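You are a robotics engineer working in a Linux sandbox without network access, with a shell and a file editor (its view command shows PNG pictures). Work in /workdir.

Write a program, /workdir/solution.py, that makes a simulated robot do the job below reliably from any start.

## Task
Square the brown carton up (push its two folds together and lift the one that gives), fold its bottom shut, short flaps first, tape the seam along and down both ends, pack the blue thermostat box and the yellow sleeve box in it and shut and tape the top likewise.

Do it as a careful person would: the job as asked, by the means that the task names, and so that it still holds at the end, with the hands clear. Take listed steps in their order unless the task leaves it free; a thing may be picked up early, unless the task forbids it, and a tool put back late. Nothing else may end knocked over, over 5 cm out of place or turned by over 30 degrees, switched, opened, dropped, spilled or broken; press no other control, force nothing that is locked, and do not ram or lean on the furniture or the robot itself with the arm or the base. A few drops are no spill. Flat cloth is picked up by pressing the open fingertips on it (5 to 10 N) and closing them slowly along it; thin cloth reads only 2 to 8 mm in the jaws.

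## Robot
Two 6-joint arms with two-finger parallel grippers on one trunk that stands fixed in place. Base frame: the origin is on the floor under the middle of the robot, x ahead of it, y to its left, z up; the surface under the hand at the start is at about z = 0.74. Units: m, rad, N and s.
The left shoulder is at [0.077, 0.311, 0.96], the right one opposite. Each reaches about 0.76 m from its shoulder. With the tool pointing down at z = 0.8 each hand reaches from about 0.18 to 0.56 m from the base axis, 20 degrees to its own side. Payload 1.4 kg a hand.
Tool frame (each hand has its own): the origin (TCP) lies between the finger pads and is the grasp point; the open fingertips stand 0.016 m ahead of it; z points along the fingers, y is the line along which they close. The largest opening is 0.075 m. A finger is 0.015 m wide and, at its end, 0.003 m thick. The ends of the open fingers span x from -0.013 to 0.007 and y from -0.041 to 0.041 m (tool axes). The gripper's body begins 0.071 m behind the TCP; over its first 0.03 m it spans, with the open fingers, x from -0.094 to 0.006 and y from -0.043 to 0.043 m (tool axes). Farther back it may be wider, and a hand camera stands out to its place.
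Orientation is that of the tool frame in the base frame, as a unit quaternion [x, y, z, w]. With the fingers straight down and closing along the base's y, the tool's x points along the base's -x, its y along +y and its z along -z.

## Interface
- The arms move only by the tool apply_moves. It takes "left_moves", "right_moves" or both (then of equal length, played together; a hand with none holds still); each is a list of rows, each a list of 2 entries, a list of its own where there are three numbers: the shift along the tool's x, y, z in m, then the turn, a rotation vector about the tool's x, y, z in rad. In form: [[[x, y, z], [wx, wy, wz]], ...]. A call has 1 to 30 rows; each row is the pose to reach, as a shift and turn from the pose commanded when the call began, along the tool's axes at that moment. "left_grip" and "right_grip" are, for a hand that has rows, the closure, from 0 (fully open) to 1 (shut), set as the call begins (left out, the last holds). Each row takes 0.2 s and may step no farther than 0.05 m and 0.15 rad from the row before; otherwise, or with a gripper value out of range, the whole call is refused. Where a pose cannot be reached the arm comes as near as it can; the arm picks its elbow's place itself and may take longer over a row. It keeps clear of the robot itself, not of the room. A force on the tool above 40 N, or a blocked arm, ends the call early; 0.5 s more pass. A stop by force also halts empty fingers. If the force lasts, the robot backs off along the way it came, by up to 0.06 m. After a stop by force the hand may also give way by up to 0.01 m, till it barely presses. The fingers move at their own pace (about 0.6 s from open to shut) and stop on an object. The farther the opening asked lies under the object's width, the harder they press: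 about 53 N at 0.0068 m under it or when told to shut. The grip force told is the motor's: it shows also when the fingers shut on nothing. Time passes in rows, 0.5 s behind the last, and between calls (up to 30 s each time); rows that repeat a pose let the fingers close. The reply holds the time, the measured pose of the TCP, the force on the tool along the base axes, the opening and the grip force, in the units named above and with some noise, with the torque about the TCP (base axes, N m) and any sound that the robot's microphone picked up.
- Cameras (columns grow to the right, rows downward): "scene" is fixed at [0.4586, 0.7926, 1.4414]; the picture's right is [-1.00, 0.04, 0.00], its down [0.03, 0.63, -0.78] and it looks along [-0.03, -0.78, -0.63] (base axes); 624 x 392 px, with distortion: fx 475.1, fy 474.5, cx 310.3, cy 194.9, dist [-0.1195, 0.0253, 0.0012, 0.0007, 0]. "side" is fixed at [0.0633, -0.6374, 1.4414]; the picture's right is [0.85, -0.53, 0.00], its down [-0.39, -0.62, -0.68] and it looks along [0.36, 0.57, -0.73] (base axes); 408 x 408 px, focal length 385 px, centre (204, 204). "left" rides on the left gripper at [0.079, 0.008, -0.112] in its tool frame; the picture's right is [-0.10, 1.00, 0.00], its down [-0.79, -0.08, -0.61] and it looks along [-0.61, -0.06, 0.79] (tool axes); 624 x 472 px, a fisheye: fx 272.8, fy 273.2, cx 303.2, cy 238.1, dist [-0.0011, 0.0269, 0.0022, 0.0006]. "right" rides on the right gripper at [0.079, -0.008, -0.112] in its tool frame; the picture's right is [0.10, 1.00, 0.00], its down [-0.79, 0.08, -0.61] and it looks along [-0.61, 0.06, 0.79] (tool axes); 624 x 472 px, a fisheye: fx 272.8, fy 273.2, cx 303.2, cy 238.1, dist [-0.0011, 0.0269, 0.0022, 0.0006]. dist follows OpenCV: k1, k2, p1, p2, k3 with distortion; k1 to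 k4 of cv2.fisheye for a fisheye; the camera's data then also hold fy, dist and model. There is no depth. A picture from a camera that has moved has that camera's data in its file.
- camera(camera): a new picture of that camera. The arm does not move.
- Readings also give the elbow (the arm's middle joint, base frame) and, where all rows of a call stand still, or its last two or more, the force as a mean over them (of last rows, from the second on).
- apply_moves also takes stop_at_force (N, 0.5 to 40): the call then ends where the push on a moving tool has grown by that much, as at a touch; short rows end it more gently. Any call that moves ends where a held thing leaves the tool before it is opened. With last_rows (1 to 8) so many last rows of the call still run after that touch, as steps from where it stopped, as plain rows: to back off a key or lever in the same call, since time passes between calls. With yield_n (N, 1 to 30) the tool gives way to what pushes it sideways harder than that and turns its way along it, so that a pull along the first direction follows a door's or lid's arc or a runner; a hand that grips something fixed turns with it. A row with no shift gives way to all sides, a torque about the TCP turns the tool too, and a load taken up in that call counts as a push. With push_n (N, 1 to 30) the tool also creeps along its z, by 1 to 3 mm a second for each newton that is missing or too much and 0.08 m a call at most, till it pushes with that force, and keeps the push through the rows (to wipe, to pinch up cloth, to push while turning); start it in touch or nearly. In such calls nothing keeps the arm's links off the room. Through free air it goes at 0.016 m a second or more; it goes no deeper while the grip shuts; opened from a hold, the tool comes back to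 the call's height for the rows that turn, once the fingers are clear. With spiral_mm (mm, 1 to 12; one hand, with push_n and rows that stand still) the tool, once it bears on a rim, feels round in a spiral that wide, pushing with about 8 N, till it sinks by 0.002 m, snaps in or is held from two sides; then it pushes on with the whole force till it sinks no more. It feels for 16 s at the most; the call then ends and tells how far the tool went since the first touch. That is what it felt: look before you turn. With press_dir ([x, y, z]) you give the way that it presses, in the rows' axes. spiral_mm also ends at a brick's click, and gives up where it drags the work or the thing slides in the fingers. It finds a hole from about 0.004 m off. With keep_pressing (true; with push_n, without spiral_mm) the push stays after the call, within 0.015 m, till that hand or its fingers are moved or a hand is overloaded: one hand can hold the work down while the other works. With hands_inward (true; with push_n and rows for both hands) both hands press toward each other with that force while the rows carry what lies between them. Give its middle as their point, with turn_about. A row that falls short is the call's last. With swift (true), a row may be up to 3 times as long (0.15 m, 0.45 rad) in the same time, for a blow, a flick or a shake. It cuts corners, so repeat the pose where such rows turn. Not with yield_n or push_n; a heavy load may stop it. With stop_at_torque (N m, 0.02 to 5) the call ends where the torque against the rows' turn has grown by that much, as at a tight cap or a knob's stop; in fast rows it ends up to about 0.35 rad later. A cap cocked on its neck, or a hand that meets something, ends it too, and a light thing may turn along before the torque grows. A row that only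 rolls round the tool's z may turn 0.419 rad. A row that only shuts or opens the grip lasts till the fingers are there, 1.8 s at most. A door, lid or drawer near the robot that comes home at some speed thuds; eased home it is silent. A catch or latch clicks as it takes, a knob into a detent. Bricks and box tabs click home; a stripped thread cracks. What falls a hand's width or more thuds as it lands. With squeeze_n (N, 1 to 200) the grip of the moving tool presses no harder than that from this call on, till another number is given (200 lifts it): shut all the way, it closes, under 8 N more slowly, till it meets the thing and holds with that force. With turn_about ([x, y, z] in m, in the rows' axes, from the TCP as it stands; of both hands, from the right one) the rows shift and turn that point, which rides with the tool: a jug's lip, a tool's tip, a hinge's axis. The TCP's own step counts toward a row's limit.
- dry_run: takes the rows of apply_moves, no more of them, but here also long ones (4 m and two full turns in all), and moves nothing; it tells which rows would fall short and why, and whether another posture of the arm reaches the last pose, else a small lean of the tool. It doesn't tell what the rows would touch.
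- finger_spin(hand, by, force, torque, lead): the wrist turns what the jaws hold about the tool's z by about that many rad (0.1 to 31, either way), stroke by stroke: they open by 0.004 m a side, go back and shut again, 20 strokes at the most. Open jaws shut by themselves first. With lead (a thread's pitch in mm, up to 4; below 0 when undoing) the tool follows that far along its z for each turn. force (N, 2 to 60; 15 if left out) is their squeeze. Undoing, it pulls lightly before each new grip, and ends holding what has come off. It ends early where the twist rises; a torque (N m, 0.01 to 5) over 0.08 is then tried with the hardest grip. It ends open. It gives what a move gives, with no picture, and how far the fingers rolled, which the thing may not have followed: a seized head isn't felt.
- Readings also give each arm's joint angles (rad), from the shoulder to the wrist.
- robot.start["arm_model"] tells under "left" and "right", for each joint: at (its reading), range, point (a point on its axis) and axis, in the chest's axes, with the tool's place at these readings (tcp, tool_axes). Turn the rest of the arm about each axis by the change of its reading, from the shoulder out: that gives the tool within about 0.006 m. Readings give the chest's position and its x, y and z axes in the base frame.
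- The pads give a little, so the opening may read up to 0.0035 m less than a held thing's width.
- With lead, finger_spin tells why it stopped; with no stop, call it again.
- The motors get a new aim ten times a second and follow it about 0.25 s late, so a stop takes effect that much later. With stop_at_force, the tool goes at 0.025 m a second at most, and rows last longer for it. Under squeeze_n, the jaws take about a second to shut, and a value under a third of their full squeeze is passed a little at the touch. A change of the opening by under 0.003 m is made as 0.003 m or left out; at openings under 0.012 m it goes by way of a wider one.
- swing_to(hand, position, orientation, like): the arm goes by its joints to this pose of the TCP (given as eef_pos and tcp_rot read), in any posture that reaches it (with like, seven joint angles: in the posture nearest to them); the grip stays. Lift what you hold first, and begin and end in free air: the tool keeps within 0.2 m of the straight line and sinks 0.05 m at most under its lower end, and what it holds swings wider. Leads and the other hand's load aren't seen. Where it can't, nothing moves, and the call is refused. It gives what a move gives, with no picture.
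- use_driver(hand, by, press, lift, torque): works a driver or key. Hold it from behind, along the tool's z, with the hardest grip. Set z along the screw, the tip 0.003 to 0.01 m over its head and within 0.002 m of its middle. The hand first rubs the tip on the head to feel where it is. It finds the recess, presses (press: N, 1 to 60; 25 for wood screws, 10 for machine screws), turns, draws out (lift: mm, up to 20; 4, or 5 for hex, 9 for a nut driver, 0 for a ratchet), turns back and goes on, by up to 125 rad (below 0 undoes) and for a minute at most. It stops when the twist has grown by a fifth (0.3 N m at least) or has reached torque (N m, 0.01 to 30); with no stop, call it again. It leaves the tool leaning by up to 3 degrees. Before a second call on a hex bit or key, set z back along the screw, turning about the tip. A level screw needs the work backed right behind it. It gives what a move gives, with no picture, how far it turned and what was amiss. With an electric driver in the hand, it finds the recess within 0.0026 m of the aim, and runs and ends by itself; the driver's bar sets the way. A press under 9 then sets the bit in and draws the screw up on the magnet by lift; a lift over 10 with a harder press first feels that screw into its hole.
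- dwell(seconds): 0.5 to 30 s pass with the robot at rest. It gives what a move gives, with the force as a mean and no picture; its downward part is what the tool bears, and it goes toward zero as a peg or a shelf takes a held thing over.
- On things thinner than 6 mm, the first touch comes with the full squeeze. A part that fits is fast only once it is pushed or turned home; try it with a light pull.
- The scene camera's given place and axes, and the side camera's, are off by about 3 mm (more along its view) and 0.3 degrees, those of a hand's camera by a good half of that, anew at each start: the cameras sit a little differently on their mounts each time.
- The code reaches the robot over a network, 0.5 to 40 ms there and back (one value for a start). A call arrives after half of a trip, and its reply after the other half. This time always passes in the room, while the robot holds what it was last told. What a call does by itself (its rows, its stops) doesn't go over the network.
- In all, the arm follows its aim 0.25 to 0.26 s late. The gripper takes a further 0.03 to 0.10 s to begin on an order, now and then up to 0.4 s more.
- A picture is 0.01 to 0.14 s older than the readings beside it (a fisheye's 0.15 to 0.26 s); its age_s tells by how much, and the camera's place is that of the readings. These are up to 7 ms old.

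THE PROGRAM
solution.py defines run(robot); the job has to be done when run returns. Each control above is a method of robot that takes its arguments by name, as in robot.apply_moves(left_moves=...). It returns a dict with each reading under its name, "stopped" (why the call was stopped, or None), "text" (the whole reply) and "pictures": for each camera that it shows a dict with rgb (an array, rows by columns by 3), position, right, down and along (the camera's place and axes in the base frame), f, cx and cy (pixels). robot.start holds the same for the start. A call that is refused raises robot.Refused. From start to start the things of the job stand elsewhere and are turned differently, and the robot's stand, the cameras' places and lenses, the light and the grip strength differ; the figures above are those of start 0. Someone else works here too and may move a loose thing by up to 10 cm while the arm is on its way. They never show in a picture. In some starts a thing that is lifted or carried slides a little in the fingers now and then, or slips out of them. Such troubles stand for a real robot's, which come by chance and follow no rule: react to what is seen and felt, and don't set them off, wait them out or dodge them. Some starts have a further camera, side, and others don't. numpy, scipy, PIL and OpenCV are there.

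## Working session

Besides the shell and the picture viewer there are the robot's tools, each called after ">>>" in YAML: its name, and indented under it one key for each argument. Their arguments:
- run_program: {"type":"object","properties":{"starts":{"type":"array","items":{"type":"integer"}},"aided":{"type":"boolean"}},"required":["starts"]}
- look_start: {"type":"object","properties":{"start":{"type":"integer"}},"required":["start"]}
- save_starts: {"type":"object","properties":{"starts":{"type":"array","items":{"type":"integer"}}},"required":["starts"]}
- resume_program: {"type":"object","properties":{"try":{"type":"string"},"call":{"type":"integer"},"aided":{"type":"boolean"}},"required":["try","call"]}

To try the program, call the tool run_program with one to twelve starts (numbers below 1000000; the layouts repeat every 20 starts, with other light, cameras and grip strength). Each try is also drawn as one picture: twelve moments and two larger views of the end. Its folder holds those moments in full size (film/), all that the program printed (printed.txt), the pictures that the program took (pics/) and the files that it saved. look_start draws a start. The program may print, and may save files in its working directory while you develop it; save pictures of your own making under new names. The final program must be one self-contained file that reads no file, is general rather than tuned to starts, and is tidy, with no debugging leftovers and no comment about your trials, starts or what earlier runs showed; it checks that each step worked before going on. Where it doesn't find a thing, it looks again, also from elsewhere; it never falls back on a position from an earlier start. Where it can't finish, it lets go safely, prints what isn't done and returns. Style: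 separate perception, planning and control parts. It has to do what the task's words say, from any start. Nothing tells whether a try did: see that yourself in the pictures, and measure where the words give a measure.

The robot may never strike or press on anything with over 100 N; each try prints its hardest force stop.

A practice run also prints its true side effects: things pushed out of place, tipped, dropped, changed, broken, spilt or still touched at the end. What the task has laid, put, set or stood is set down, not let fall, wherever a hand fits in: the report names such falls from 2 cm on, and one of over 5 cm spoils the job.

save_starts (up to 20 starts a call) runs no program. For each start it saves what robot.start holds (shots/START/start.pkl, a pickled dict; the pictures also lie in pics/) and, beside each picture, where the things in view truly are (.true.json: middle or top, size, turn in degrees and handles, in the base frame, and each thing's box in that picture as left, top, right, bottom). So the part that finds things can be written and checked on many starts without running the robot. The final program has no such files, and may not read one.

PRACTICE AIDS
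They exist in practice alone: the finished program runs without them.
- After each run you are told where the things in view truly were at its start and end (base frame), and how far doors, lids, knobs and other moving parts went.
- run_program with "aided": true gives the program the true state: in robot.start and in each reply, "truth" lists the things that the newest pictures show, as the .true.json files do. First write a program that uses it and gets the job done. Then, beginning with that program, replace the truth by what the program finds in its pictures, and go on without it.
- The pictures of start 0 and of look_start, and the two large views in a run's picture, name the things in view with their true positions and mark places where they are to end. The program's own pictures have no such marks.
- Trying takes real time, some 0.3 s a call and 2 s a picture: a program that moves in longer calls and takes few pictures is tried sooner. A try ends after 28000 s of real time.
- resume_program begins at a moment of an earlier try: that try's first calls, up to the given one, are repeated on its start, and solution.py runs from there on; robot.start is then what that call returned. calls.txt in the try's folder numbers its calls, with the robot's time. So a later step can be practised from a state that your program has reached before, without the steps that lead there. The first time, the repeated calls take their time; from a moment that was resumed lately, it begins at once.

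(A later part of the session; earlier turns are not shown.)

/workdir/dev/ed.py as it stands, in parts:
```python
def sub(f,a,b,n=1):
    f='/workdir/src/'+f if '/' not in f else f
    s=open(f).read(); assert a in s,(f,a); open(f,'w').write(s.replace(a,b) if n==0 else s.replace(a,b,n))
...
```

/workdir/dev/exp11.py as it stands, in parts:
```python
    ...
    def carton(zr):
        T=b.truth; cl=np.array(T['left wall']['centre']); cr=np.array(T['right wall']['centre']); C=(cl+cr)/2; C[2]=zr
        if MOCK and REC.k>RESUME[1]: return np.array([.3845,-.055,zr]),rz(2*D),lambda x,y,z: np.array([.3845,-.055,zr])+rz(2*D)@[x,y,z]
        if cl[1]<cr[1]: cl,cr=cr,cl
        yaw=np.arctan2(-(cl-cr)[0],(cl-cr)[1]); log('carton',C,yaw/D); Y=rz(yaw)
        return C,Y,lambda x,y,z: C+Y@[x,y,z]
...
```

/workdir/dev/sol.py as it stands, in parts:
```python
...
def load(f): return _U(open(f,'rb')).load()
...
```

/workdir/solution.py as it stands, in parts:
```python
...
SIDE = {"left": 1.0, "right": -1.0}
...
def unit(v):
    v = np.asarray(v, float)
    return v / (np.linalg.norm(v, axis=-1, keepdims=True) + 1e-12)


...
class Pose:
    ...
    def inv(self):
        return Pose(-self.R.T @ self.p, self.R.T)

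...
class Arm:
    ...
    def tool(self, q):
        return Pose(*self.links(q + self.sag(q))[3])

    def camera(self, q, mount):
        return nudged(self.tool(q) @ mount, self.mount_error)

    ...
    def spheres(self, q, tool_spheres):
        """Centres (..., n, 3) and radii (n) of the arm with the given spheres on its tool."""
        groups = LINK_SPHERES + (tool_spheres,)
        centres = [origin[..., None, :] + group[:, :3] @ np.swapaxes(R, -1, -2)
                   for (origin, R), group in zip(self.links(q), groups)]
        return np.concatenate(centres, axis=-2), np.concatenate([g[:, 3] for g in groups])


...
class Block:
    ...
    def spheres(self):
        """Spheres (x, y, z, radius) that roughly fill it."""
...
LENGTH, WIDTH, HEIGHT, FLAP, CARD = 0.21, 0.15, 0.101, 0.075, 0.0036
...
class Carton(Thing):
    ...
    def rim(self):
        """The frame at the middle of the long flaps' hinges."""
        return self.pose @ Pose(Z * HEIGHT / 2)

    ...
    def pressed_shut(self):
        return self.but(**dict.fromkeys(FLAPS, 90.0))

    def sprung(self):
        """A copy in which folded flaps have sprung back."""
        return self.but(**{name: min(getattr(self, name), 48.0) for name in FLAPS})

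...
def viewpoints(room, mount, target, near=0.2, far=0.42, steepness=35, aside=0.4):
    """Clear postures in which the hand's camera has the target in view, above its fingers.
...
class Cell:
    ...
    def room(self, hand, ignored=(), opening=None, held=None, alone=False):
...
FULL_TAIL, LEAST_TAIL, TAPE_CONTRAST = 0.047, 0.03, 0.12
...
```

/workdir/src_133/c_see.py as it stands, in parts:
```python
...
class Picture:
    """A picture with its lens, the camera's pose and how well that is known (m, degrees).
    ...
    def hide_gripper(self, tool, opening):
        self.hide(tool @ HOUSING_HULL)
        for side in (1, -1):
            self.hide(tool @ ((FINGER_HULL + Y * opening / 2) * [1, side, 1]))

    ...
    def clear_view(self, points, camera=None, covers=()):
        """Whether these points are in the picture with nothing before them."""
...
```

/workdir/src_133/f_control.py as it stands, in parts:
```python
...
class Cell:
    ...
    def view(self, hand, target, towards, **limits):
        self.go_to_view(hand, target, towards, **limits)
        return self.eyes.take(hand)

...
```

View /workdir/v/a.png

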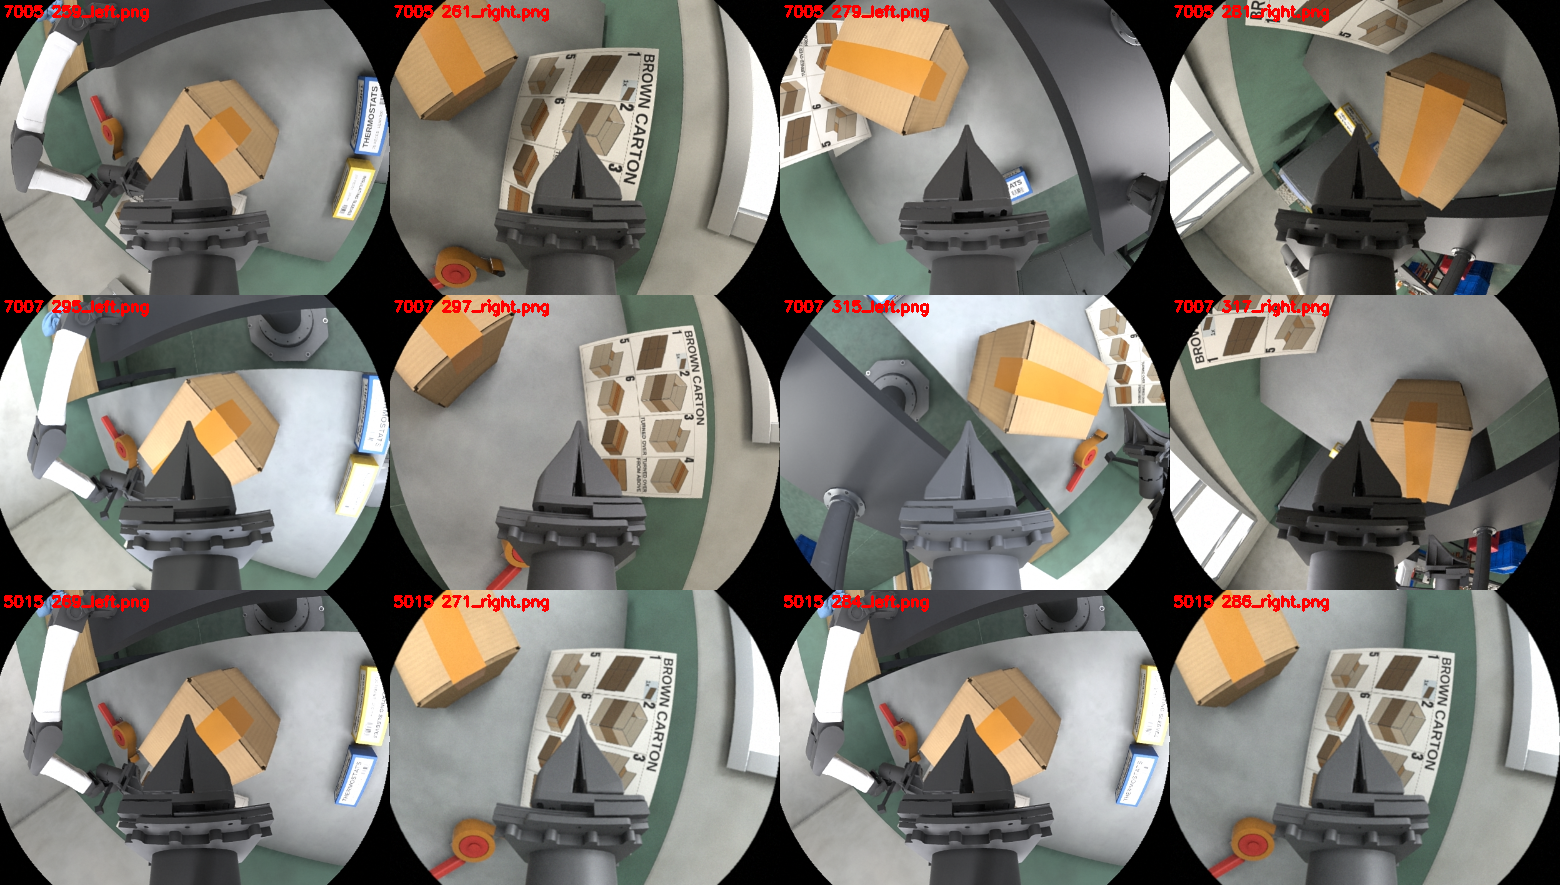

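```bash
cd /workdir && ls src && grep -n "def tape_holds" -A 62 src/j_tape.py
```

```text
a_geom.py
b_things.py
c_see.py
d_plan.py
e_ways.py
f_control.py
g_steps.py
h_carton.py
i_flaps.py
j_tape.py
y_run.py
z_dev.py
118:def tape_holds(cell, tail):
119-    """Whether the tape lies along the seam and reaches so far down both ends. Each hand looks at
120-    its end, from low down and then, if that leaves a doubt, from above."""
121-    carton, pictures = cell.things["carton"].pressed_shut(), []
122-    cell.body.grip(HANDS, 1)
123-    for out, up in ((0.4, -0.13), (0.22, 0.2)):
124-        for hand, side in SIDE.items():
125-            end, place = carton.rim @ np.array([[0, side * LENGTH / 2, -0.03], [0, side * out, up]])
126-            with suppress(Trouble):
127-                pictures += cell.view(hand, end, place, near=0.14, steepness=15, aside=0.65)
128-        pictures += cell.eyes.take(*cell.eyes.fixed)
129-        carton = cell.measure([carton, carton.sprung()], pictures) or carton
130-        contrast = tape_contrast(carton, pictures, tail)
131-        log('tape', np.round(contrast * 100)) #dev
132-        if (contrast > TAPE_CONTRAST).all():
133-            break
134-    seen = np.isfinite(contrast)
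135-    if carton.shut and seen.any() and (contrast[seen] > TAPE_CONTRAST).all():
136-        cell.things["carton"], cell.alternatives = carton, []
137-        return True
138-    cell.expect(carton.sprung(), carton.pressed_shut())
139-    return False
140-
141-
142-def tape_seam(cell):
143-    """Lays a strip of tape. A seam that seems shut already gets another only if it needs it, and
144-    till that is known the arms keep off the space into which its flaps could spring back."""
145-    again = cell.things["carton"].shut
146-    if again:
147-        cell.expect(cell.things["carton"].sprung())
148-        if tape_holds(cell, FULL_TAIL):
149-            return
150-    lay_gun_ready(cell)
151-    hold, keep = hold_flaps_shut(cell)
152-    place = take(cell, "right", "tape gun", plan_using_gun)
153-    lift(cell, "right", 0.045)
154-    lay_tape(cell, hold, keep)
155-    put(cell, "right", place)
156-    if not tape_holds(cell, LEAST_TAIL if again else FULL_TAIL):
157-        raise Trouble("the tape does not stick all along")
158-
159-
160-# ---------------------------------------------------------------------------------------------
161-# Steps: packing
162-# ---------------------------------------------------------------------------------------------
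163-
164-def go_over_carton(cell, grip=None):
165-    carton, ways = cell.approach("carton", plan_going_in, grip=grip, eyes=HANDS)
166-    if any(cell.barred("left", cell.body.arms["left"].joints(pose)) for pose in ways["left"]):
167-        cell.rest("right")
168-    return carton
169-
170-
171-def find_inside(cell, box):
172-    """The box as it lies in the carton, if the left hand sees it there from above."""
173-    pictures = cell.eyes.take("left")
174-    guess = box.at(cell.things["carton"].base @ Pose(Z * floor(cell), rz(90)))
175-    guess, scores = search(guess, pictures, 0.05, 50)
176-    log('inside', scores) #dev
177-    return cell.measure([guess], pictures, 0.01, 5) or guess if scores[0] > 0.25 else None
178-
179-
180-def take_from_inside(cell, name):
```

```bash
cd /workdir && grep -n "    def view" -A 45 src/*.py | cut -d- -f3- | head -90; cat dev/build.sh; cat dev/sp; wc -l solution.py
```

```text
src/f_control.py:199:    def view(self, hand, target, towards, **limits):
        self.go_to_view(hand, target, towards, **limits)
        return self.eyes.take(hand)

    def screen(self, pictures, name):
        """Tells the pictures what may hide the named thing."""
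        blocks = self.obstacles(name)
        for hand, held in self.held.items():
            if held:
                blocks += held.but(origin=self.body.pose(hand)).solids()
        for picture in pictures:
            picture.screens = [block.grown(0.006) for block in blocks]

    def measure(self, guesses, pictures, distance=0.14, turn=40):
        """Fits the best of some guesses at a thing, from where they are or else from wherever they
        are found near there. Returns nothing unless the pictures show it well."""
        self.screen(pictures, guesses[0].name)
        fits = [Fit(guess, guess.doubts, pictures) for guess in guesses]
        if max(fit.quality for fit in fits) < 0.8:
            fits += [Fit(search(guess, pictures, distance, turn)[0], guess.doubts, pictures)
                     for guess in guesses]
        fit = max(fits, key=lambda f: f.match.sum() * f.quality)
        log_fit(fit) #dev
        vague = max(fit.errors["x"], fit.errors["y"], 0.002 * fit.errors["yaw"]) > 0.006
        return None if vague or fit.quality < 0.55 else fit.thing

    def expect(self, carton, *others):
        """Notes what the carton is about to become. The next look also tries what it was."""
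        self.alternatives = [self.things["carton"], *others]
        self.things["carton"] = carton

    def look(self, name, hands=HANDS):
        """Brings a thing up to date. If need be, the hands go where they see it better."""
        thing = self.things[name]
        guesses = [thing] + [t for t in self.alternatives if t.name == name]
        guesses += thing.fallen() if thing.tumbled else []
        found = self.measure(guesses, self.eyes.take("scene", *hands))
        self.things[name] = found or self.seek(guesses, hands)
        self.alternatives = [t for t in self.alternatives if t.name != name]
        return self.things[name]

    def overlook(self):
        """Pictures of the whole table. Each free hand looks down on its half."""
        pictures = []
        for hand in filter(self.free, HANDS):
            place, near = LOOKOUTS[hand]
#!/bin/bash
# build.sh [last step or -] [step rundirs...]  -> development build (resumes at that step in whichever run matches)
cd /workdir; L=${1:--}; [ "$L" = - ] && L=None; S=$2; shift; shift
( cat src/[a-z]_*.py; echo "LAST=$L"; if [ -n "$S" ]; then echo "RESUME=('$*'.split(),$S)"; for d in $*; do echo $d $(grep "== step $S " runs/$d/log.txt) >&2; done; else echo "RESUME=None"; fi ) > solution.py
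#!/bin/bash
rm -f /workdir/v/a.png; ( echo "exec(open('/workdir/dev/sol.py').read())"; cat ) > /tmp/s2.py; OMP_NUM_THREADS=1 python3 /tmp/s2.py "$@"
3043 solution.py
```

```bash
cd /workdir && grep -n "def tape_contrast" -B2 -A 50 src/c_see.py | cut -d- -f2- ; grep -n "def go_to_view" -A 22 src/f_control.py | cut -d- -f2-; grep -n "^def viewpoints\|^def plan_view\|^def view" -A 40 src/[de]_*.py | cut -d- -f3- | head -70
```

```text
395:def tape_contrast(carton, pictures, tail):
    """How much more orange than the card beside it the tape's track looks, at stations along the
    seam and so far down both ends. It is minus infinity where no picture shows a station."""
    ends = [((0, side * (LENGTH / 2 + CARD), -depth), side * Y)
            for side, depth in product((-1, 1), np.linspace(0.012, tail, 3))]
    seam = [((0, y, CARD / 2), Z) for y in np.linspace(-0.095, 0.095, 11)]
    stations, normals = np.swapaxes(ends + seam, 0, 1)
    rim, best = carton.rim, -np.inf
    for picture, side in product(pictures, (1, -1)):
        tape, card = (rim @ (stations + side * across * X) for across in (0.01, 0.045))
        facing = (unit(picture.camera.p - tape) @ rim.R * normals).sum(axis=1) > 0.4
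        seen = facing & picture.clear_view(tape) & picture.clear_view(card)
        warmth = lookup(smooth(picture.warm, 1.2), picture.project(np.array([tape, card])))
        best = np.maximum(best, np.where(seen, warmth[0] - warmth[1], -np.inf))
    return best
190:    def go_to_view(self, hand, target, towards, **limits):
        """Takes the hand's camera near a place, to where it has the target in view."""
        q, places = viewpoints(self.room(hand), self.eyes.mounts[hand], np.array(target), **limits)
        cost = (np.linalg.norm(places - towards, axis=1)
                + 0.03 * np.linalg.norm(q - self.body.q[hand], axis=1))
        self.travel(hand, q[np.argmin(cost)])

    # Looking

    def view(self, hand, target, towards, **limits):
        self.go_to_view(hand, target, towards, **limits)
        return self.eyes.take(hand)

    def screen(self, pictures, name):
        """Tells the pictures what may hide the named thing."""
        blocks = self.obstacles(name)
        for hand, held in self.held.items():
            if held:
                blocks += held.but(origin=self.body.pose(hand)).solids()
        for picture in pictures:
            picture.screens = [block.grown(0.006) for block in blocks]

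    def measure(self, guesses, pictures, distance=0.14, turn=40):
src/d_plan.py:146:def viewpoints(room, mount, target, near=0.2, far=0.42, steepness=35, aside=0.4):
    """Clear postures in which the hand's camera has the target in view, above its fingers.
    Returns their joint angles and the camera's places."""
    low, high = [-1.2, -0.6, 0.7, -1.2, 0.35, -1.85], [1.3, 1.5, 2.4, 1.35, 2.8, 1.85]
    q = np.random.default_rng(0).uniform(low, high, (70000, 6))
    tcp, tool = room.arm.links(q)[3]
    places = tcp + tool @ mount.p
    distance = np.linalg.norm(target - places, axis=1)
    sight = np.einsum("nij,ni->nj", tool @ mount.R, unit(target - places))
    good = ((distance > near) & (distance < far) & (sight[:, 2] > 0)
            & (places[:, 2] - target[2] > distance * sin(steepness))
            & (np.abs(sight[:, 0]) < aside) & (np.abs(sight[:, 1] + 0.3) < 0.17))
    q, places = q[good], places[good]
    clear = (room.gap(q) > 0.045) & np.isinf(cast(target, places - target, [SHELF]))
    if not clear.any():
        raise Trouble(f"the {room.arm.hand} hand finds no place to look from")
    return q[clear], places[clear]


def spread_out(postures, start, count):
    """Some postures that differ much from each other, each followed by the nearest."""
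    chosen = [postures[np.argmin(np.linalg.norm(postures - start, axis=1))]]
    while len(chosen) < count:
        apart = np.linalg.norm(postures[:, None] - chosen, axis=-1).min(axis=1)
        chosen.append(postures[np.argmax(apart)])
    tour = [start]
    while chosen:
        tour.append(chosen.pop(np.argmin(np.linalg.norm(chosen - tour[-1], axis=1))))
    return tour[1:]
```

```bash
cd /workdir && cat dev/sol.py; cat src/z_dev.py | head -120; ls runs/133_start7005 | head; ls runs/131_start6035 | head -40
```

```text
# loads the built solution for offline use:  exec(open('/workdir/dev/sol.py').read())
import os,pickle,glob,json,time
os.makedirs('/tmp/w',exist_ok=True); os.chdir('/tmp/w')
exec(compile(open('/workdir/solution.py').read(),'/workdir/solution.py','exec'))
_s=open('/workdir/dev/lib.py').read(); exec(_s[_s.index('def rq('):])
def log(*a): print(*a)
def load(f): return _U(open(f,'rb')).load()
def load_fit(run,n):
    d=load(f'/workdir/runs/{run}/fit{n}.pkl'); P=[]
    for m in d['pics']:
        k=m['data'].get('call',0); C=[int(l.split()[0]) for l in open(f'/workdir/runs/{run}/calls.txt') if l.strip().endswith('camera')]; F=sorted(glob.glob(f'/workdir/runs/{run}/pics/*.png'),key=lambda x:int(x.split('/')[-1].split('_')[0]))
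        f=F[len(F)-(len(C)-C.index(k))]; assert f.endswith(m['name']+'.png'),(f,k)
        p=Picture(m['name'],dict(m['data'],rgb=cv2.imread(f)[:,:,::-1]),m['camera'],m['doubt'],m['spheres']); p.screens=m['screens']; p.usable=np.unpackbits(m['usable'])[:p.usable.size].reshape(p.usable.shape).astype(np.float32); P.append(p)
    d['P']=P; return d
def show_fits(items,cols=3,scale=.8,only=None):
    ims=[]
    for run,n in items:
        d=load_fit(run,n)
        ims+=[label(draw(p,d['thing'].blocks(),c,scale,mask=False),f"{run[:3]}/{run.split('start')[1]} fit{n} {p.name}") for p,c in zip(d['P'],d['cameras']) if not only or p.name in only]
    sheet(ims,cols)

def why(rooms, ways):
    B=[]
    for h,way in ways.items():
        r=rooms[h]; q=np.array([r.arm.joints(p) for p in way]); M=np.minimum(q-JOINT_LOW,JOINT_HIGH-q); i,j=np.unravel_index(M.argmin(),M.shape)
        C,R=r.arm.spheres(q,r.tool_spheres); B.append((C,R)); o=f'{h}: margin {M.min():.2f} (pose {i} joint {j})'
        G={'shelf':SHELF.distance(C)-R,'table':C[...,2]-TABLE+.025-R}
        Ci,Ri=r.true_and_reckoned(q)[1]; G['mastI']=MAST_ZONE.distance(Ci)-Ri; G['shelfI']=SHELF.distance(Ci)-Ri
        if r.blocks: G['blocks']=np.min([b.distance(C) for b in r.blocks],axis=0)-R
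        for n,g in G.items(): i,j=np.unravel_index(g.argmin(),g.shape); o+=f' {n} {g.min():.3f} (p{i} s{j})'
        print(o)
    if len(B)==2:
        (a,ra),(b,rb)=B; d=np.linalg.norm(a[:,:,None]-b[:,None],axis=-1)-ra[:,None]-rb; print('arms %.3f'%d.min(),np.unravel_index(d.argmin(),d.shape))

def tape_why(cell,carton):
    held = Gun(origin=Pose()).at(WORKING_GRASP.inv())
    rooms = {"left": cell.room("left", ["carton"], 0.0, alone=True), "right": cell.room("right", ["carton"], 0.022, held, alone=True)}
    first = roller_way(carton, held, [WAITING, ONTO_FIRST_END[0], FIRST_HALF[-2]])
    last = roller_way(carton, held, [*SECOND_HALF[:2], SECOND_HALF[4], SECOND_HALF[-1], *CUTTING, *LEAVING])
    left = [holding(carton, 0.075)] + [holding(carton, 0)] * 2 + [keeping(carton, 0)] * len(last)
    why(rooms, {"left": left, "right": first + last})
    q={h:np.array([rooms[h].arm.joints(p) for p in w]) for h,w in {"left": left, "right": first + last}.items()}
    print('  between',rooms['left'].gap_to(q['left'],rooms['right'],q['right']))
def pic(run,k):
    C=[int(l.split()[0]) for l in open(f'/workdir/runs/{run}/calls.txt') if l.strip().endswith('camera')]; F=sorted(glob.glob(f'/workdir/runs/{run}/pics/*.png'),key=lambda x:int(x.split('/')[-1].split('_')[0]))
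    return F[len(F)-(len(C)-C.index(k))]


# ---- development harness
import pickle as _pk, time as _time, traceback as _tb, os as _os
np.set_printoptions(precision=3, suppress=True, linewidth=170, legacy='1.25')
_LOG = open('log.txt', 'w'); _JL = open('joints.txt', 'w'); _D = dict(k=0, truth={}, fresh=set(), t0=_time.time(), nfit=0, clock=0)
def log(*a): print(*[round(x, 3) if isinstance(x, float) else x for x in a], file=_LOG, flush=True)
class _Robot:
    def __init__(s, r): s._r = r; s.Refused = r.Refused; s.start = r.start; _note(r.start)
    def __getattr__(s, name):
        def call(**a):
            _D['k'] += 1; r = getattr(s._r, name)(**a)
            if name != 'camera': _D['fresh'] = set(); _D['clock'] = r.get('clock', 0)
            else: r['pictures'][a['camera']]['call'] = _D['k']
            _note(r); return r
        return call
def _note(r):
    for t in r.get('truth') or []:
        n = t['name'].replace('brown carton ', ''); _D['truth'][n] = t; _D['fresh'].add(n)
def log_move(body, rows, r):
    o = f" [{_D['k']}] t={r.get('clock', 0):.0f}"
    for h in rows:
        a, m = body.aims[h], body.readings[h]
        if h + '_moment' in r and 'mock' not in _os.getcwd(): print(_D['k'], int(h == 'right'), int(bool(body.carried[h])), *IDEAL[h].joints(a), *body.q[h], *r[h + '_wrist_force'], *r[h + '_moment'], file=_JL, flush=True)
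        o += f" {h[0]} {body.pose(h).p} e{np.round((m.p - a.p) * 1e3)} {a.apart(m)[1]:.1f}d F{np.round(r[h + '_wrist_force'])} w{body.opening[h]:.3f}"
    log(o)
    extra = [l for l in r['text'].split('\n') if l and not l.startswith(('clock', 'left_', 'right_', 'chest', 'left joints', 'right joints', 'stops so far'))]
    if extra: log('   TEXT', str(extra)[:200])
def _true(thing):
    T, F = _D['truth'], _D['fresh']
    if thing.name != 'carton':
        n = 'red tape gun' if thing.name == 'tape gun' else thing.name
        if n not in F: return ''
        t = T[n]; c = thing.base @ (Z * t['size'][2] / 2); o = f"err {np.round((c - t['centre']) * 1e3)} yaw {wrap(thing.base.yaw - t['yaw'], 180):.1f} tilt {t['tilt']}"
        if 'handles' in t: o += f" handle {np.round((thing.base @ [-.0933, -.017, .029] - t['handles'][0]) * 1e3)}"
        return o
    W = {k: w.p for k, (_, w) in thing.walls().items()}; o = ''
    for n in ('brown carton', 'back wall', 'left wall', 'right wall'):
        if n in F:
            c = np.array(T[n]['centre']); k = min(W, key=lambda k: np.linalg.norm(W[k] - c)); o += f" {k[0]}{np.round((W[k] - c) * 1e3).astype(int)}"
    return o + ' | ' + ' '.join('%s=%.0f' % (''.join(w[0] for w in k.split()), T[k]['now']) for k in sorted(F) if 'now' in T[k] and (abs(T[k]['now']) > 4 and k not in ('back wall', 'right wall')))
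def tell(tag='', cam='scene'):
    if 'mock' in _os.getcwd(): return
    _D['robot'].camera(camera=cam); T, F = _D['truth'], _D['fresh']; c = T.get('brown carton', {}) if 'brown carton' in F else {}
    log(f"T [{_D['k']}] {tag}", c.get('centre'), c.get('yaw'), c.get('tilt'), ' '.join('%s=%.0f' % (''.join(w[0] for w in k.split()), T[k]['now']) for k in sorted(F) if 'now' in T[k] and (abs(T[k]['now']) > 2.5 and k not in ('back wall',))))
def tell_gun(carton, stage):
    if 'mock' in _os.getcwd(): return
    tell(stage); T = _D['truth']; t = T['red tape gun']
    if 'red tape gun' not in _D['fresh']: return
    c = np.array(t['centre']); d = c - t['handles'][0]; Q = Q0 = carton.rim.R @ rx(-stage[2]) @ NOSE_DOWN
    for _ in range(3): Q = from_rotvec(np.cross(unit(Q @ [.0933, .017, 0]), unit(d))) @ Q
    w = [np.array(T[k]['centre']) for k in ('left wall', 'right wall')]; m = carton.rim.inv() @ np.mean(w, axis=0)
    log('   roller', np.round((carton.rim.inv() @ (c + Q @ [.1415, -.05, 0])) * 1e3), 'tilt', np.round(carton.rim.R.T @ to_rotvec(Q @ Q0.T) / DEG, 1), 'carton', np.round((m + Z * HEIGHT / 2) * 1e3))
def log_fit(fit):
    t = fit.thing; _D['nfit'] += 1
    log(f"# [{_D['k']}] fit{_D['nfit']} {t.name[:6]} q={fit.quality:.2f}", ' '.join(f"{p.name[:2]}{m}/{s}" for p, m, s in zip(fit.pictures, fit.match, fit.seen)),
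        ' '.join(f"{k}={getattr(t, k):.3f}" if k in 'xyz' else f"{k}={getattr(t, k):.0f}" for k in fit.names), f"sd{max(fit.errors.get('x', 0), fit.errors.get('y', 0)) * 1e3:.1f}", _true(t))
    pics = [dict(name=p.name, data={k: v for k, v in p.data.items() if k != 'rgb'}, camera=p.camera, doubt=p.doubt, spheres=p.spheres, screens=p.screens, usable=np.packbits(p.usable > .5)) for p in fit.pictures]
    _dump(dict(thing=t, guess=fit.guess, doubts=dict(zip(fit.names, fit.scale)), pics=pics, cameras=fit.cameras, truth={k: _D['truth'][k] for k in _D['fresh']}), 'fit%d.pkl' % _D['nfit'])
class _P(_pk.Pickler):
    def persistent_id(s, o):
        if isinstance(o, _Robot): return 'robot'
        if isinstance(o, type) and globals().get(o.__name__) is o and o.__module__ == Pose.__module__: return o.__name__
        if o is IDEAL['left']: return 'left'
        if o is IDEAL['right']: return 'right'
class _U(_pk.Unpickler):
    def persistent_load(s, n): return _D.get('robot') if n == 'robot' else IDEAL[n] if n in IDEAL else globals()[n]
def _dump(o, f):
    with open(f, 'wb') as h: _P(h).dump(o)
STEPS = sum(JOB.values(), [])
def run(robot):
    robot = _D['robot'] = _Robot(robot); first = 0
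    if RESUME:
        r = robot._r.dwell(seconds=0.5); q = np.delete(r['left_joint angles'] + r['right_joint angles'], [2, 9]); first = RESUME[1]
        cell, _D['k'], _D['truth'] = min((_U(open('/workdir/runs/%s/step%d.pkl' % (d, first), 'rb')).load() for d in RESUME[0]),
                                         key=lambda c: np.abs(np.r_[c[0].body.q['left'], c[0].body.q['right']] - q).sum()); _D['k'] += 1
        cell.__dict__ = {**Cell(_pk.load(open('/workdir/shots/0/start.pkl', 'rb')) and type('R', (), dict(start=_pk.load(open('/workdir/shots/0/start.pkl', 'rb'))))).__dict__, **cell.__dict__}
        cell.body.robot = cell.eyes.robot = robot
    else: cell = Cell(robot)
    for i, step in enumerate(STEPS + [None]):
        if i < first: continue
        _dump((cell, _D['k'], _D['truth']), 'step%d.pkl' % i)
        log(f"== step {i} {getattr(step, '__name__', 'end')} at call {_D['k']} t={_D['clock']:.0f} real={_time.time() - _D['t0']:.0f}")
        if step is None or i == LAST: break
        try: do_step(cell, step) if 'do_step' in globals() else step(cell)
        except Exception as e:
            log('!!', repr(e), '' if isinstance(e, Trouble) else _tb.format_exc()); print('failed in', step.__name__, repr(e)[:100]); 'mock' in _os.getcwd() or give_up(cell); break
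    if 'mock' not in _os.getcwd():
        for c in ('scene', 'left', 'right'): robot.camera(camera=c)
calls.txt
film
film.png
pics
printed.txt
solution.py
calls.txt
film
film.png
fit1.pkl
fit10.pkl
fit11.pkl
fit12.pkl
fit13.pkl
fit14.pkl
fit15.pkl
fit16.pkl
fit17.pkl
fit18.pkl
fit19.pkl
fit2.pkl
fit20.pkl
fit21.pkl
fit22.pkl
fit23.pkl
fit24.pkl
fit25.pkl
fit26.pkl
fit27.pkl
fit28.pkl
fit29.pkl
fit3.pkl
fit30.pkl
fit31.pkl
fit32.pkl
fit33.pkl
fit34.pkl
fit35.pkl
fit36.pkl
fit37.pkl
fit38.pkl
fit39.pkl
fit4.pkl
fit40.pkl
fit41.pkl
fit42.pkl
```

```bash
cd /workdir && grep -n "^class Picture" -A 78 src/c_see.py | cut -d- -f2- ; grep -n "^class Eyes" -A 50 src/*.py | cut -d- -f3-; ls -d runs/*/step10.pkl | tail -12; ls -d runs/*/step15.pkl | tail -12
```

```text
33:class Picture:
    """A picture with its lens, the camera's pose and how well that is known (m, degrees).

    'spheres' (centres, radii) and 'screens' (blocks) are what may stand in the way of the view.
    """

    def __init__(self, name, data, camera, doubt, spheres):
        self.name, self.camera, self.doubt = name, camera, doubt
        self.spheres, self.screens = spheres, []
        self.data = data #dev
        self.fisheye = data.get("model") == "fisheye"
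        self.focal = np.array([data["f"], data.get("fy") or data["f"]], float)
        self.middle = np.array([data["cx"], data["cy"]], float)
        self.dist = np.zeros(5) if data.get("dist") is None else np.array(data["dist"], float)
        self.rgb = smooth(np.asarray(data["rgb"], np.float32), 0.6)
        rows, columns = np.indices(self.rgb.shape[:2])
        self.usable = np.ones(rows.shape, np.float32)
        if self.fisheye:
            self.usable[np.hypot(columns - self.middle[0], rows - self.middle[1]) > 305] = 0
        self.maps = {}
        self._balance()

    def _balance(self):
        """Colour as warmth (red over blue) and greenness, both nought for the picture's greys."""
        r, g, b = np.log(np.moveaxis(self.rgb, -1, 0) + 4)
        warm, green = r - b, g - (r + b) / 2
        self.light = self.rgb.max(axis=-1)
        grey = (np.abs(warm) < 0.25) & (np.abs(green) < 0.06) & (np.abs(self.light - 140) < 100)
        if grey.sum() > 2000:
            warm, green = warm - np.median(warm[grey]), green - np.median(green[grey])
        self.warm, self.green = warm, green

    def hide(self, points, border=5):
        """Marks the outline round these points as not to be used."""
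        outline = cv2.convexHull(self.project(points).round().astype(np.int32))
        cv2.fillConvexPoly(self.usable, outline, 0)
        cv2.polylines(self.usable, [outline], True, 0, 2 * border)

    def hide_gripper(self, tool, opening):
        self.hide(tool @ HOUSING_HULL)
        for side in (1, -1):
            self.hide(tool @ ((FINGER_HULL + Y * opening / 2) * [1, side, 1]))

    def project(self, points, camera=None):
        camera = camera or self.camera
        x, y, z = np.moveaxis((points - camera.p) @ camera.R, -1, 0)
        k = self.dist
        if self.fisheye:
            radius = np.hypot(x, y) + 1e-12
            angle = np.minimum(np.arctan2(radius, z), 1.6)
            scale = angle * np.polyval([*k[3::-1], 1], angle ** 2) / radius
            return self.middle + self.focal * np.stack([x * scale, y * scale], axis=-1)
        x, y = x / np.maximum(z, 1e-3), y / np.maximum(z, 1e-3)
        return self.middle + self.focal * self._distort(np.stack([x, y], axis=-1))

    def _distort(self, xy):
        k, (x, y) = self.dist, np.moveaxis(xy, -1, 0)
        r2 = np.minimum(x * x + y * y, 1.2)
        gain = 1 + r2 * (k[0] + r2 * (k[1] + r2 * k[4]))
        return np.stack([x * gain + 2 * k[2] * x * y + k[3] * (r2 + 2 * x * x),
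                         y * gain + k[2] * (r2 + 2 * y * y) + 2 * k[3] * x * y], axis=-1)

    def rays(self, uv, camera=None):
        seen = (np.asarray(uv, float) - self.middle) / self.focal
        if self.fisheye:
            angle = radius = np.linalg.norm(seen, axis=-1, keepdims=True) + 1e-12
            for _ in range(6):
                angle = radius / np.polyval([*self.dist[3::-1], 1], angle ** 2)
            local = np.concatenate([seen / radius * np.sin(angle), np.cos(angle)], axis=-1)
        else:
            xy = seen
            for _ in range(8):
                xy = xy + seen - self._distort(xy)
            local = unit(np.concatenate([xy, np.ones_like(xy[..., :1])], axis=-1))
        return local @ (camera or self.camera).R.T

    def clear_view(self, points, camera=None, covers=()):
        """Whether these points are in the picture with nothing before them."""
        camera = camera or self.camera
src/c_see.py:145:class Eyes:
    """Takes pictures and knows where their cameras are."""

    def __init__(self, robot, body):
        self.robot, self.body = robot, body
        pictures = robot.start["pictures"]
        self.mounts = {hand: body.readings[hand].inv() @ camera_pose(pictures[hand])
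                       for hand in HANDS}
        self.fixed = [name for name in pictures if name not in HANDS]

    def take(self, *names):
        return [self.develop(name, self.robot.camera(camera=name)["pictures"][name])
                for name in names]

    def develop(self, name, data):
        body = self.body
        spheres = [np.concatenate(part)
                   for part in zip(*[body.spheres(hand) for hand in HANDS if hand != name])]
        if name not in HANDS:
            return Picture(name, data, camera_pose(data), (0.003, 0.3), spheres)
        arm, mount = body.arms[name], self.mounts[name]
        q = IDEAL[name].joints(camera_pose(data) @ mount.inv())
        bent = arm.give * arm.torques(q, body.loads[name])
        doubt = (0.005, 3.0) if arm is IDEAL[name] else (0.004, 0.8) if bent.any() else (0.002, 0.4)
        picture = Picture(name, data, arm.camera(q - bent, mount), doubt, spheres)
        picture.hide_gripper(arm.tool(q - bent), body.opening[name])
        picture.joints, picture.mount = q, mount
        return picture


def card_colour(p):
    return ramp(p.warm, 0.17, 0.37) * ramp(np.abs(p.green - 0.045), 0.2, 0.12)


def red_colour(p):
    return ramp(-p.green, 0.1, 0.26) * ramp(p.warm, 0.15, 0.3)


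def filled(colour):
    """A colour map with the white labels inside its patches filled in."""
    mask = cv2.dilate((colour > 0.5).astype(np.uint8), np.ones((3, 3)))
    hulls = np.zeros_like(mask)
    for contour in cv2.findContours(mask, cv2.RETR_EXTERNAL, cv2.CHAIN_APPROX_SIMPLE)[0]:
        cv2.fillConvexPoly(hulls, cv2.convexHull(contour), 1)
    return np.maximum(colour, cv2.erode(hulls, np.ones((3, 3))))


def blue_colour(p):
    return filled(ramp(-p.warm, 0.18, 0.45) * ramp(np.abs(p.green), 0.25, 0.15) * (p.light > 30))


runs/130_start6027/step10.pkl
runs/131_start6009/step10.pkl
runs/131_start6013/step10.pkl
runs/131_start6031/step10.pkl
runs/131_start6034/step10.pkl
runs/131_start6035/step10.pkl
runs/131_start6037/step10.pkl
runs/131_start6038/step10.pkl
runs/132_start6040/step10.pkl
runs/132_start6044/step10.pkl
runs/132_start6046/step10.pkl
runs/132_start6052/step10.pkl
runs/130_start6024/step15.pkl
runs/130_start6027/step15.pkl
runs/131_start6009/step15.pkl
runs/131_start6013/step15.pkl
runs/131_start6034/step15.pkl
runs/131_start6035/step15.pkl
runs/131_start6037/step15.pkl
runs/131_start6038/step15.pkl
runs/132_start6040/step15.pkl
runs/132_start6044/step15.pkl
runs/132_start6046/step15.pkl
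runs/132_start6052/step15.pkl
```

```bash
cd /workdir && sed -n 110,122p src/c_see.py; dev/build.sh - && cat > /tmp/cover.py <<'EOF'
def virtual(cell,hand,target,place,**limits):
    q, places = viewpoints(cell.room(hand), cell.eyes.mounts[hand], np.array(target), **limits)
    cost = (np.linalg.norm(places - place, axis=1) + 0.03 * np.linalg.norm(q - cell.body.q[hand], axis=1))
    q=q[np.argmin(cost)]; arm=cell.body.arms[hand]
    cell.body.q[hand]=q
    other='left' if hand=='right' else 'right'
    p=Picture(hand,S['pictures'][hand],arm.camera(q,cell.eyes.mounts[hand]),(0,0),cell.body.spheres(other))
    p.hide_gripper(arm.tool(q),0.0)
    return p
def cover(carton,p,tail=FULL_TAIL):
    ends = [((0, side * (LENGTH / 2 + CARD), -depth), side * Y) for side, depth in product((-1, 1), np.linspace(0.012, tail, 3))]
    seam = [((0, y, CARD / 2), Z) for y in np.linspace(-0.095, 0.095, 11)]
    st, n = np.swapaxes(ends[2::-1] + seam+ends[3:], 0, 1); rim=carton.rim; s=0
    for side in (1,-1):
        tape, card = (rim @ (st + side * a * X) for a in (0.01, 0.045))
        facing = (unit(p.camera.p - tape) @ rim.R * n).sum(axis=1) > 0.4
        s=s+(facing & p.clear_view(tape) & p.clear_view(card)).astype(int)
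    t=''.join('.12'[k] for k in s); return t[:3]+'|'+t[3:14]+'|'+t[14:]
S=pickle.load(open('/workdir/shots/0/start.pkl','rb'))
V={'r1':((LENGTH/2,-.03),(0.4,-.13),15,.65),'r2':((LENGTH/2,-.03),(0.22,.2),15,.65),'n1':((0.05,0),(0.2,.2),30,.4),'n2':((0.07,0),(0.22,.2),30,.5)}
for run in ['131_start6035','131_start6009','132_start6044','132_start6046','130_start6027']:
  for step in (10,15):
    print(run,step)
    for name,(t,pl,steep,aside) in V.items():
        cell=load(f'/workdir/runs/{run}/step{step}.pkl')[0]; carton=cell.things['carton'].pressed_shut(); cell.things['carton']=carton.sprung(); o=''
        for hand,side in SIDE.items():
            end,place=carton.rim@np.array([[0,side*t[0],t[1]],[0,side*pl[0],pl[1]]])
            try:
                p=virtual(cell,hand,end,place,near=.14,steepness=steep,aside=aside); o+=f' {hand[0]} {cover(carton,p)} {np.round(carton.rim.inv()@p.camera.p,2)}'
            except Trouble as e: o+=f' {hand[0]} none'
        print('  ',name,o)
EOF
dev/sp < /tmp/cover.py; cp final_133.py solution.py
```

```text
        """Whether these points are in the picture with nothing before them."""
        camera = camera or self.camera
        distance = np.linalg.norm(points - camera.p, axis=-1)
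        rays = unit(points - camera.p)
        clear = lookup(self.usable, self.project(points, camera)) > 0.99
        clear &= cast(camera.p, rays, [SHELF, MAST, *self.screens, *covers]) > distance
        centres, radii = self.spheres[0] - camera.p, self.spheres[1] + 0.008
        along = rays @ centres.T
        hit = ((centres ** 2).sum(axis=-1) - along ** 2 < radii ** 2) & (along > 0)
        return clear & ~(hit & (along < distance[..., None] + radii)).any(axis=-1)

    def on_level(self, uv, height):
        """Where the rays through these pixels meet a level plane, 2 m away at the most."""
131_start6035 10
   r1  l ...|...........|222 [0.08 0.34 0.04] r 222|...........|... [-0.06 -0.34  0.1 ]
   r2  l ...|22222222222|... [0.  0.2 0.2] r 222|222211.....|... [-0.01 -0.25  0.19]
   n1  l ...|11122222222|222 [-0.02  0.22  0.19] r ...|22222222222|... [-0.08 -0.16  0.21]
   n2  l ...|11122222222|222 [-0.02  0.22  0.19] r ...|22222222222|... [-0.05 -0.19  0.19]
131_start6035 15
   r1  l ...|...........|222 [-0.    0.4   0.08] r 222|...........|... [-0.1  -0.27  0.04]
   r2  l ...|22222222222|222 [0.01 0.24 0.22] r 222|22222222222|... [-0.   -0.26  0.18]
   n1  l ...|11122222222|... [-0.02  0.18  0.18] r .22|22222222221|... [-0.   -0.24  0.27]
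   n2  l ...|22222222222|222 [-0.03  0.22  0.18] r .22|22222222221|... [-0.   -0.24  0.27]
131_start6009 10
   r1  l ...|...........|222 [0.08 0.34 0.05] r 222|222........|... [-0.06 -0.31  0.12]
   r2  l ...|22111122222|222 [-0.02  0.25  0.18] r .22|22222211...|... [-0.02 -0.2   0.18]
   n1  l ...|22222222222|... [0.01 0.19 0.2 ] r ...|22222222222|... [-0.04 -0.2   0.2 ]
   n2  l ...|11222222222|222 [-0.01  0.22  0.19] r ...|22222222222|... [-0.04 -0.2   0.2 ]
131_start6009 15
   r1  l ...|...........|222 [0.06 0.37 0.08] r 222|...........|... [-0.1  -0.26  0.05]
   r2  l ...|11111111222|22. [-0.    0.22  0.22] r ...|22222222222|... [ 0.   -0.2   0.26]
   n1  l ...|22222222222|2.. [0.02 0.2  0.19] r 222|22222222222|... [-0.07 -0.21  0.15]
   n2  l ...|11111111222|22. [-0.    0.22  0.22] r ...|22222222222|... [-0.07 -0.18  0.23]
132_start6044 10
   r1  l ...|...........|222 [0.05 0.35 0.07] r 222|...........|... [-0.09 -0.31  0.09]
   r2  l ...|22222222222|222 [-0.01  0.27  0.2 ] r ...|222222221..|... [-0.01 -0.18  0.2 ]
   n1  l ...|22222222222|1.. [0.03 0.21 0.22] r ...|22222222222|... [-0.1  -0.19  0.27]
   n2  l ...|22222222222|22. [-0.    0.21  0.18] r ...|222222221..|... [-0.01 -0.18  0.2 ]
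132_start6044 15
   r1  l ...|...........|122 [0.01 0.32 0.1 ] r 222|...........|... [-0.08 -0.28  0.06]
   r2  l ...|..122222222|222 [0.01 0.24 0.23] r 222|22222222211|... [-0.04 -0.24  0.22]
   n1  l ...|..122222222|222 [0.01 0.24 0.23] r ...|22222222222|... [-0.1  -0.15  0.24]
   n2  l ...|..122222222|222 [0.01 0.24 0.23] r ...|22222222211|... [ 0.06 -0.2   0.19]
132_start6046 10
   r1  l ...|...........|222 [0.06 0.35 0.04] r 222|...........|... [-0.01 -0.34  0.1 ]
   r2  l ...|11111111122|222 [0.01 0.24 0.18] r ...|22222222222|... [-0.03 -0.19  0.19]
   n1  l ...|22222222222|... [0.  0.2 0.2] r ...|22222222221|... [-0.06 -0.16  0.21]
   n2  l ...|11122222222|222 [-0.02  0.22  0.19] r ...|22222222222|... [-0.03 -0.19  0.19]
132_start6046 15
   r1  l ...|...........|222 [0.07 0.37 0.08] r 222|...........|... [-0.14 -0.27  0.04]
   r2  l ...|11111111222|22. [0.01 0.22 0.21] r 222|22222222222|... [-0.05 -0.27  0.19]
   n1  l ...|22222222222|2.. [0.02 0.2  0.18] r 222|22222222222|... [-0.06 -0.24  0.16]
   n2  l ...|11111111222|22. [0.01 0.22 0.21] r 222|22222222221|... [-0.04 -0.26  0.27]
130_start6027 10
   r1  l ...|...........|222 [0.06 0.29 0.05] r 222|...........|... [-0.03 -0.34  0.1 ]
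   r2  l ...|22222221122|22. [-0.01  0.22  0.23] r ...|22222222222|... [-0.03 -0.19  0.18]
   n1  l ...|11222222222|222 [0.   0.22 0.19] r ...|22222222221|... [-0.06 -0.15  0.21]
   n2  l ...|11222222222|222 [0.   0.22 0.19] r ...|22222222222|... [-0.03 -0.19  0.18]
130_start6027 15
   r1  l ...|...........|111 [0.08 0.39 0.06] r 222|...........|... [-0.11 -0.29  0.04]
   r2  l ...|11111112222|2.. [-0.01  0.21  0.21] r 222|22222222222|... [-0.05 -0.21  0.18]
   n1  l ...|11111112222|2.. [-0.01  0.21  0.21] r ...|222........|... [-0.1  -0.17  0.2 ]
   n2  l ...|11111112222|2.. [-0.01  0.21  0.21] r ...|22222222222|... [-0.01 -0.16  0.26]
```

```bash
cd /workdir && python3 - <<'EOF'
exec(open('dev/ed.py').read())
sub('j_tape.py','''    """Whether the tape lies along the seam and reaches so far down both ends. Each hand looks at
    its end, from low down and then, if that leaves a doubt, from above."""''','''    """Whether the tape lies along the seam and reaches so far down both ends. Each hand looks at
    its half, from one place after another as long as there is a doubt."""''')
sub('j_tape.py','''    for out, up in ((0.4, -0.13), (0.22, 0.2)):
        for hand, side in SIDE.items():
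            end, place = carton.rim @ np.array([[0, side * LENGTH / 2, -0.03], [0, side * out, up]])
            with suppress(Trouble):
                pictures += cell.view(hand, end, place, near=0.14, steepness=15, aside=0.65)
''','''    for *sight_line, aside in TAPE_VIEWS:
        for hand, side in SIDE.items():
            target, place = carton.rim @ (np.array(sight_line) * [1, side, 1])
            with suppress(Trouble):
                pictures += cell.view(hand, target, place, near=0.14, steepness=15, aside=aside)
''')
EOF
sed -n 1,40p src/j_tape.py; grep -n "TAPE_CONTRAST\|FULL_TAIL" src/*.py | head
```

```text
# ---------------------------------------------------------------------------------------------
# Steps: the tape gun and the tape
# ---------------------------------------------------------------------------------------------

def move_gun(cell, place):
    take(cell, "right", "tape gun", plan_gun_move, place)
    start, grasp = cell.taken_from["right"], cell.held["right"].base.inv()
    cell.body.move(step=0.012, turn=4, rest=2, right=[
        start.toward(place, share).raised(0.014) @ grasp for share in np.linspace(0, 1, 4)])
    set_down(cell, "right", place)


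def turn_gun_over(cell):
    """Takes a gun that lies upside down by the end of its handle, so lightly that it swivels
    between the fingertips and hangs along them."""
    body, way = cell.body, take(cell, "right", "tape gun", plan_turning_over)
    body.grip(["right"], 1, 18)
    body.move(step=0.012, rest=2, right=way[1:])
    gun = cell.held["right"].but(rolled=180 - cell.held["right"].rolled)
    place = Pose(way[-1].p, cell.taken_from["right"].R) @ Pose(-gun.grasp(90, 1, HANDLE_END).p)
    cell.held["right"] = gun.at(way[-1].inv() @ place)
    cell.alternatives += let_go(cell, "right").fallen()
    body.move(step=0.02, rest=2, right=[hover(way[-1])])
    cell.look("tape gun", ("right",))


def fetch_gun(cell):
    """Brings a gun that has fallen back to the right of the table, and the right way up."""
    for _ in range(8):
        gun = cell.things["tape gun"]
        if not gun.rolled and gun.y < -0.48 and max(
                gun_ease(cell, [gun.base], [grasp]) for grasp in MOVING_GRASPS) > -0.023:
            return
        cell.rest("left")
        spots = TURNING_SPOTS if gun.rolled else GUN_SPOTS
        if gun.rolled == 180 and any(gun.base.near(on_table(*spot), 0.02, 8) for spot in spots):
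            turn_gun_over(cell)
        else:
src/j_tape.py:68:FULL_TAIL, LEAST_TAIL, TAPE_CONTRAST = 0.047, 0.03, 0.12
src/j_tape.py:132:        if (contrast > TAPE_CONTRAST).all():
src/j_tape.py:135:    if carton.shut and seen.any() and (contrast[seen] > TAPE_CONTRAST).all():
src/j_tape.py:148:        if tape_holds(cell, FULL_TAIL):
src/j_tape.py:156:    if not tape_holds(cell, LEAST_TAIL if again else FULL_TAIL):
```

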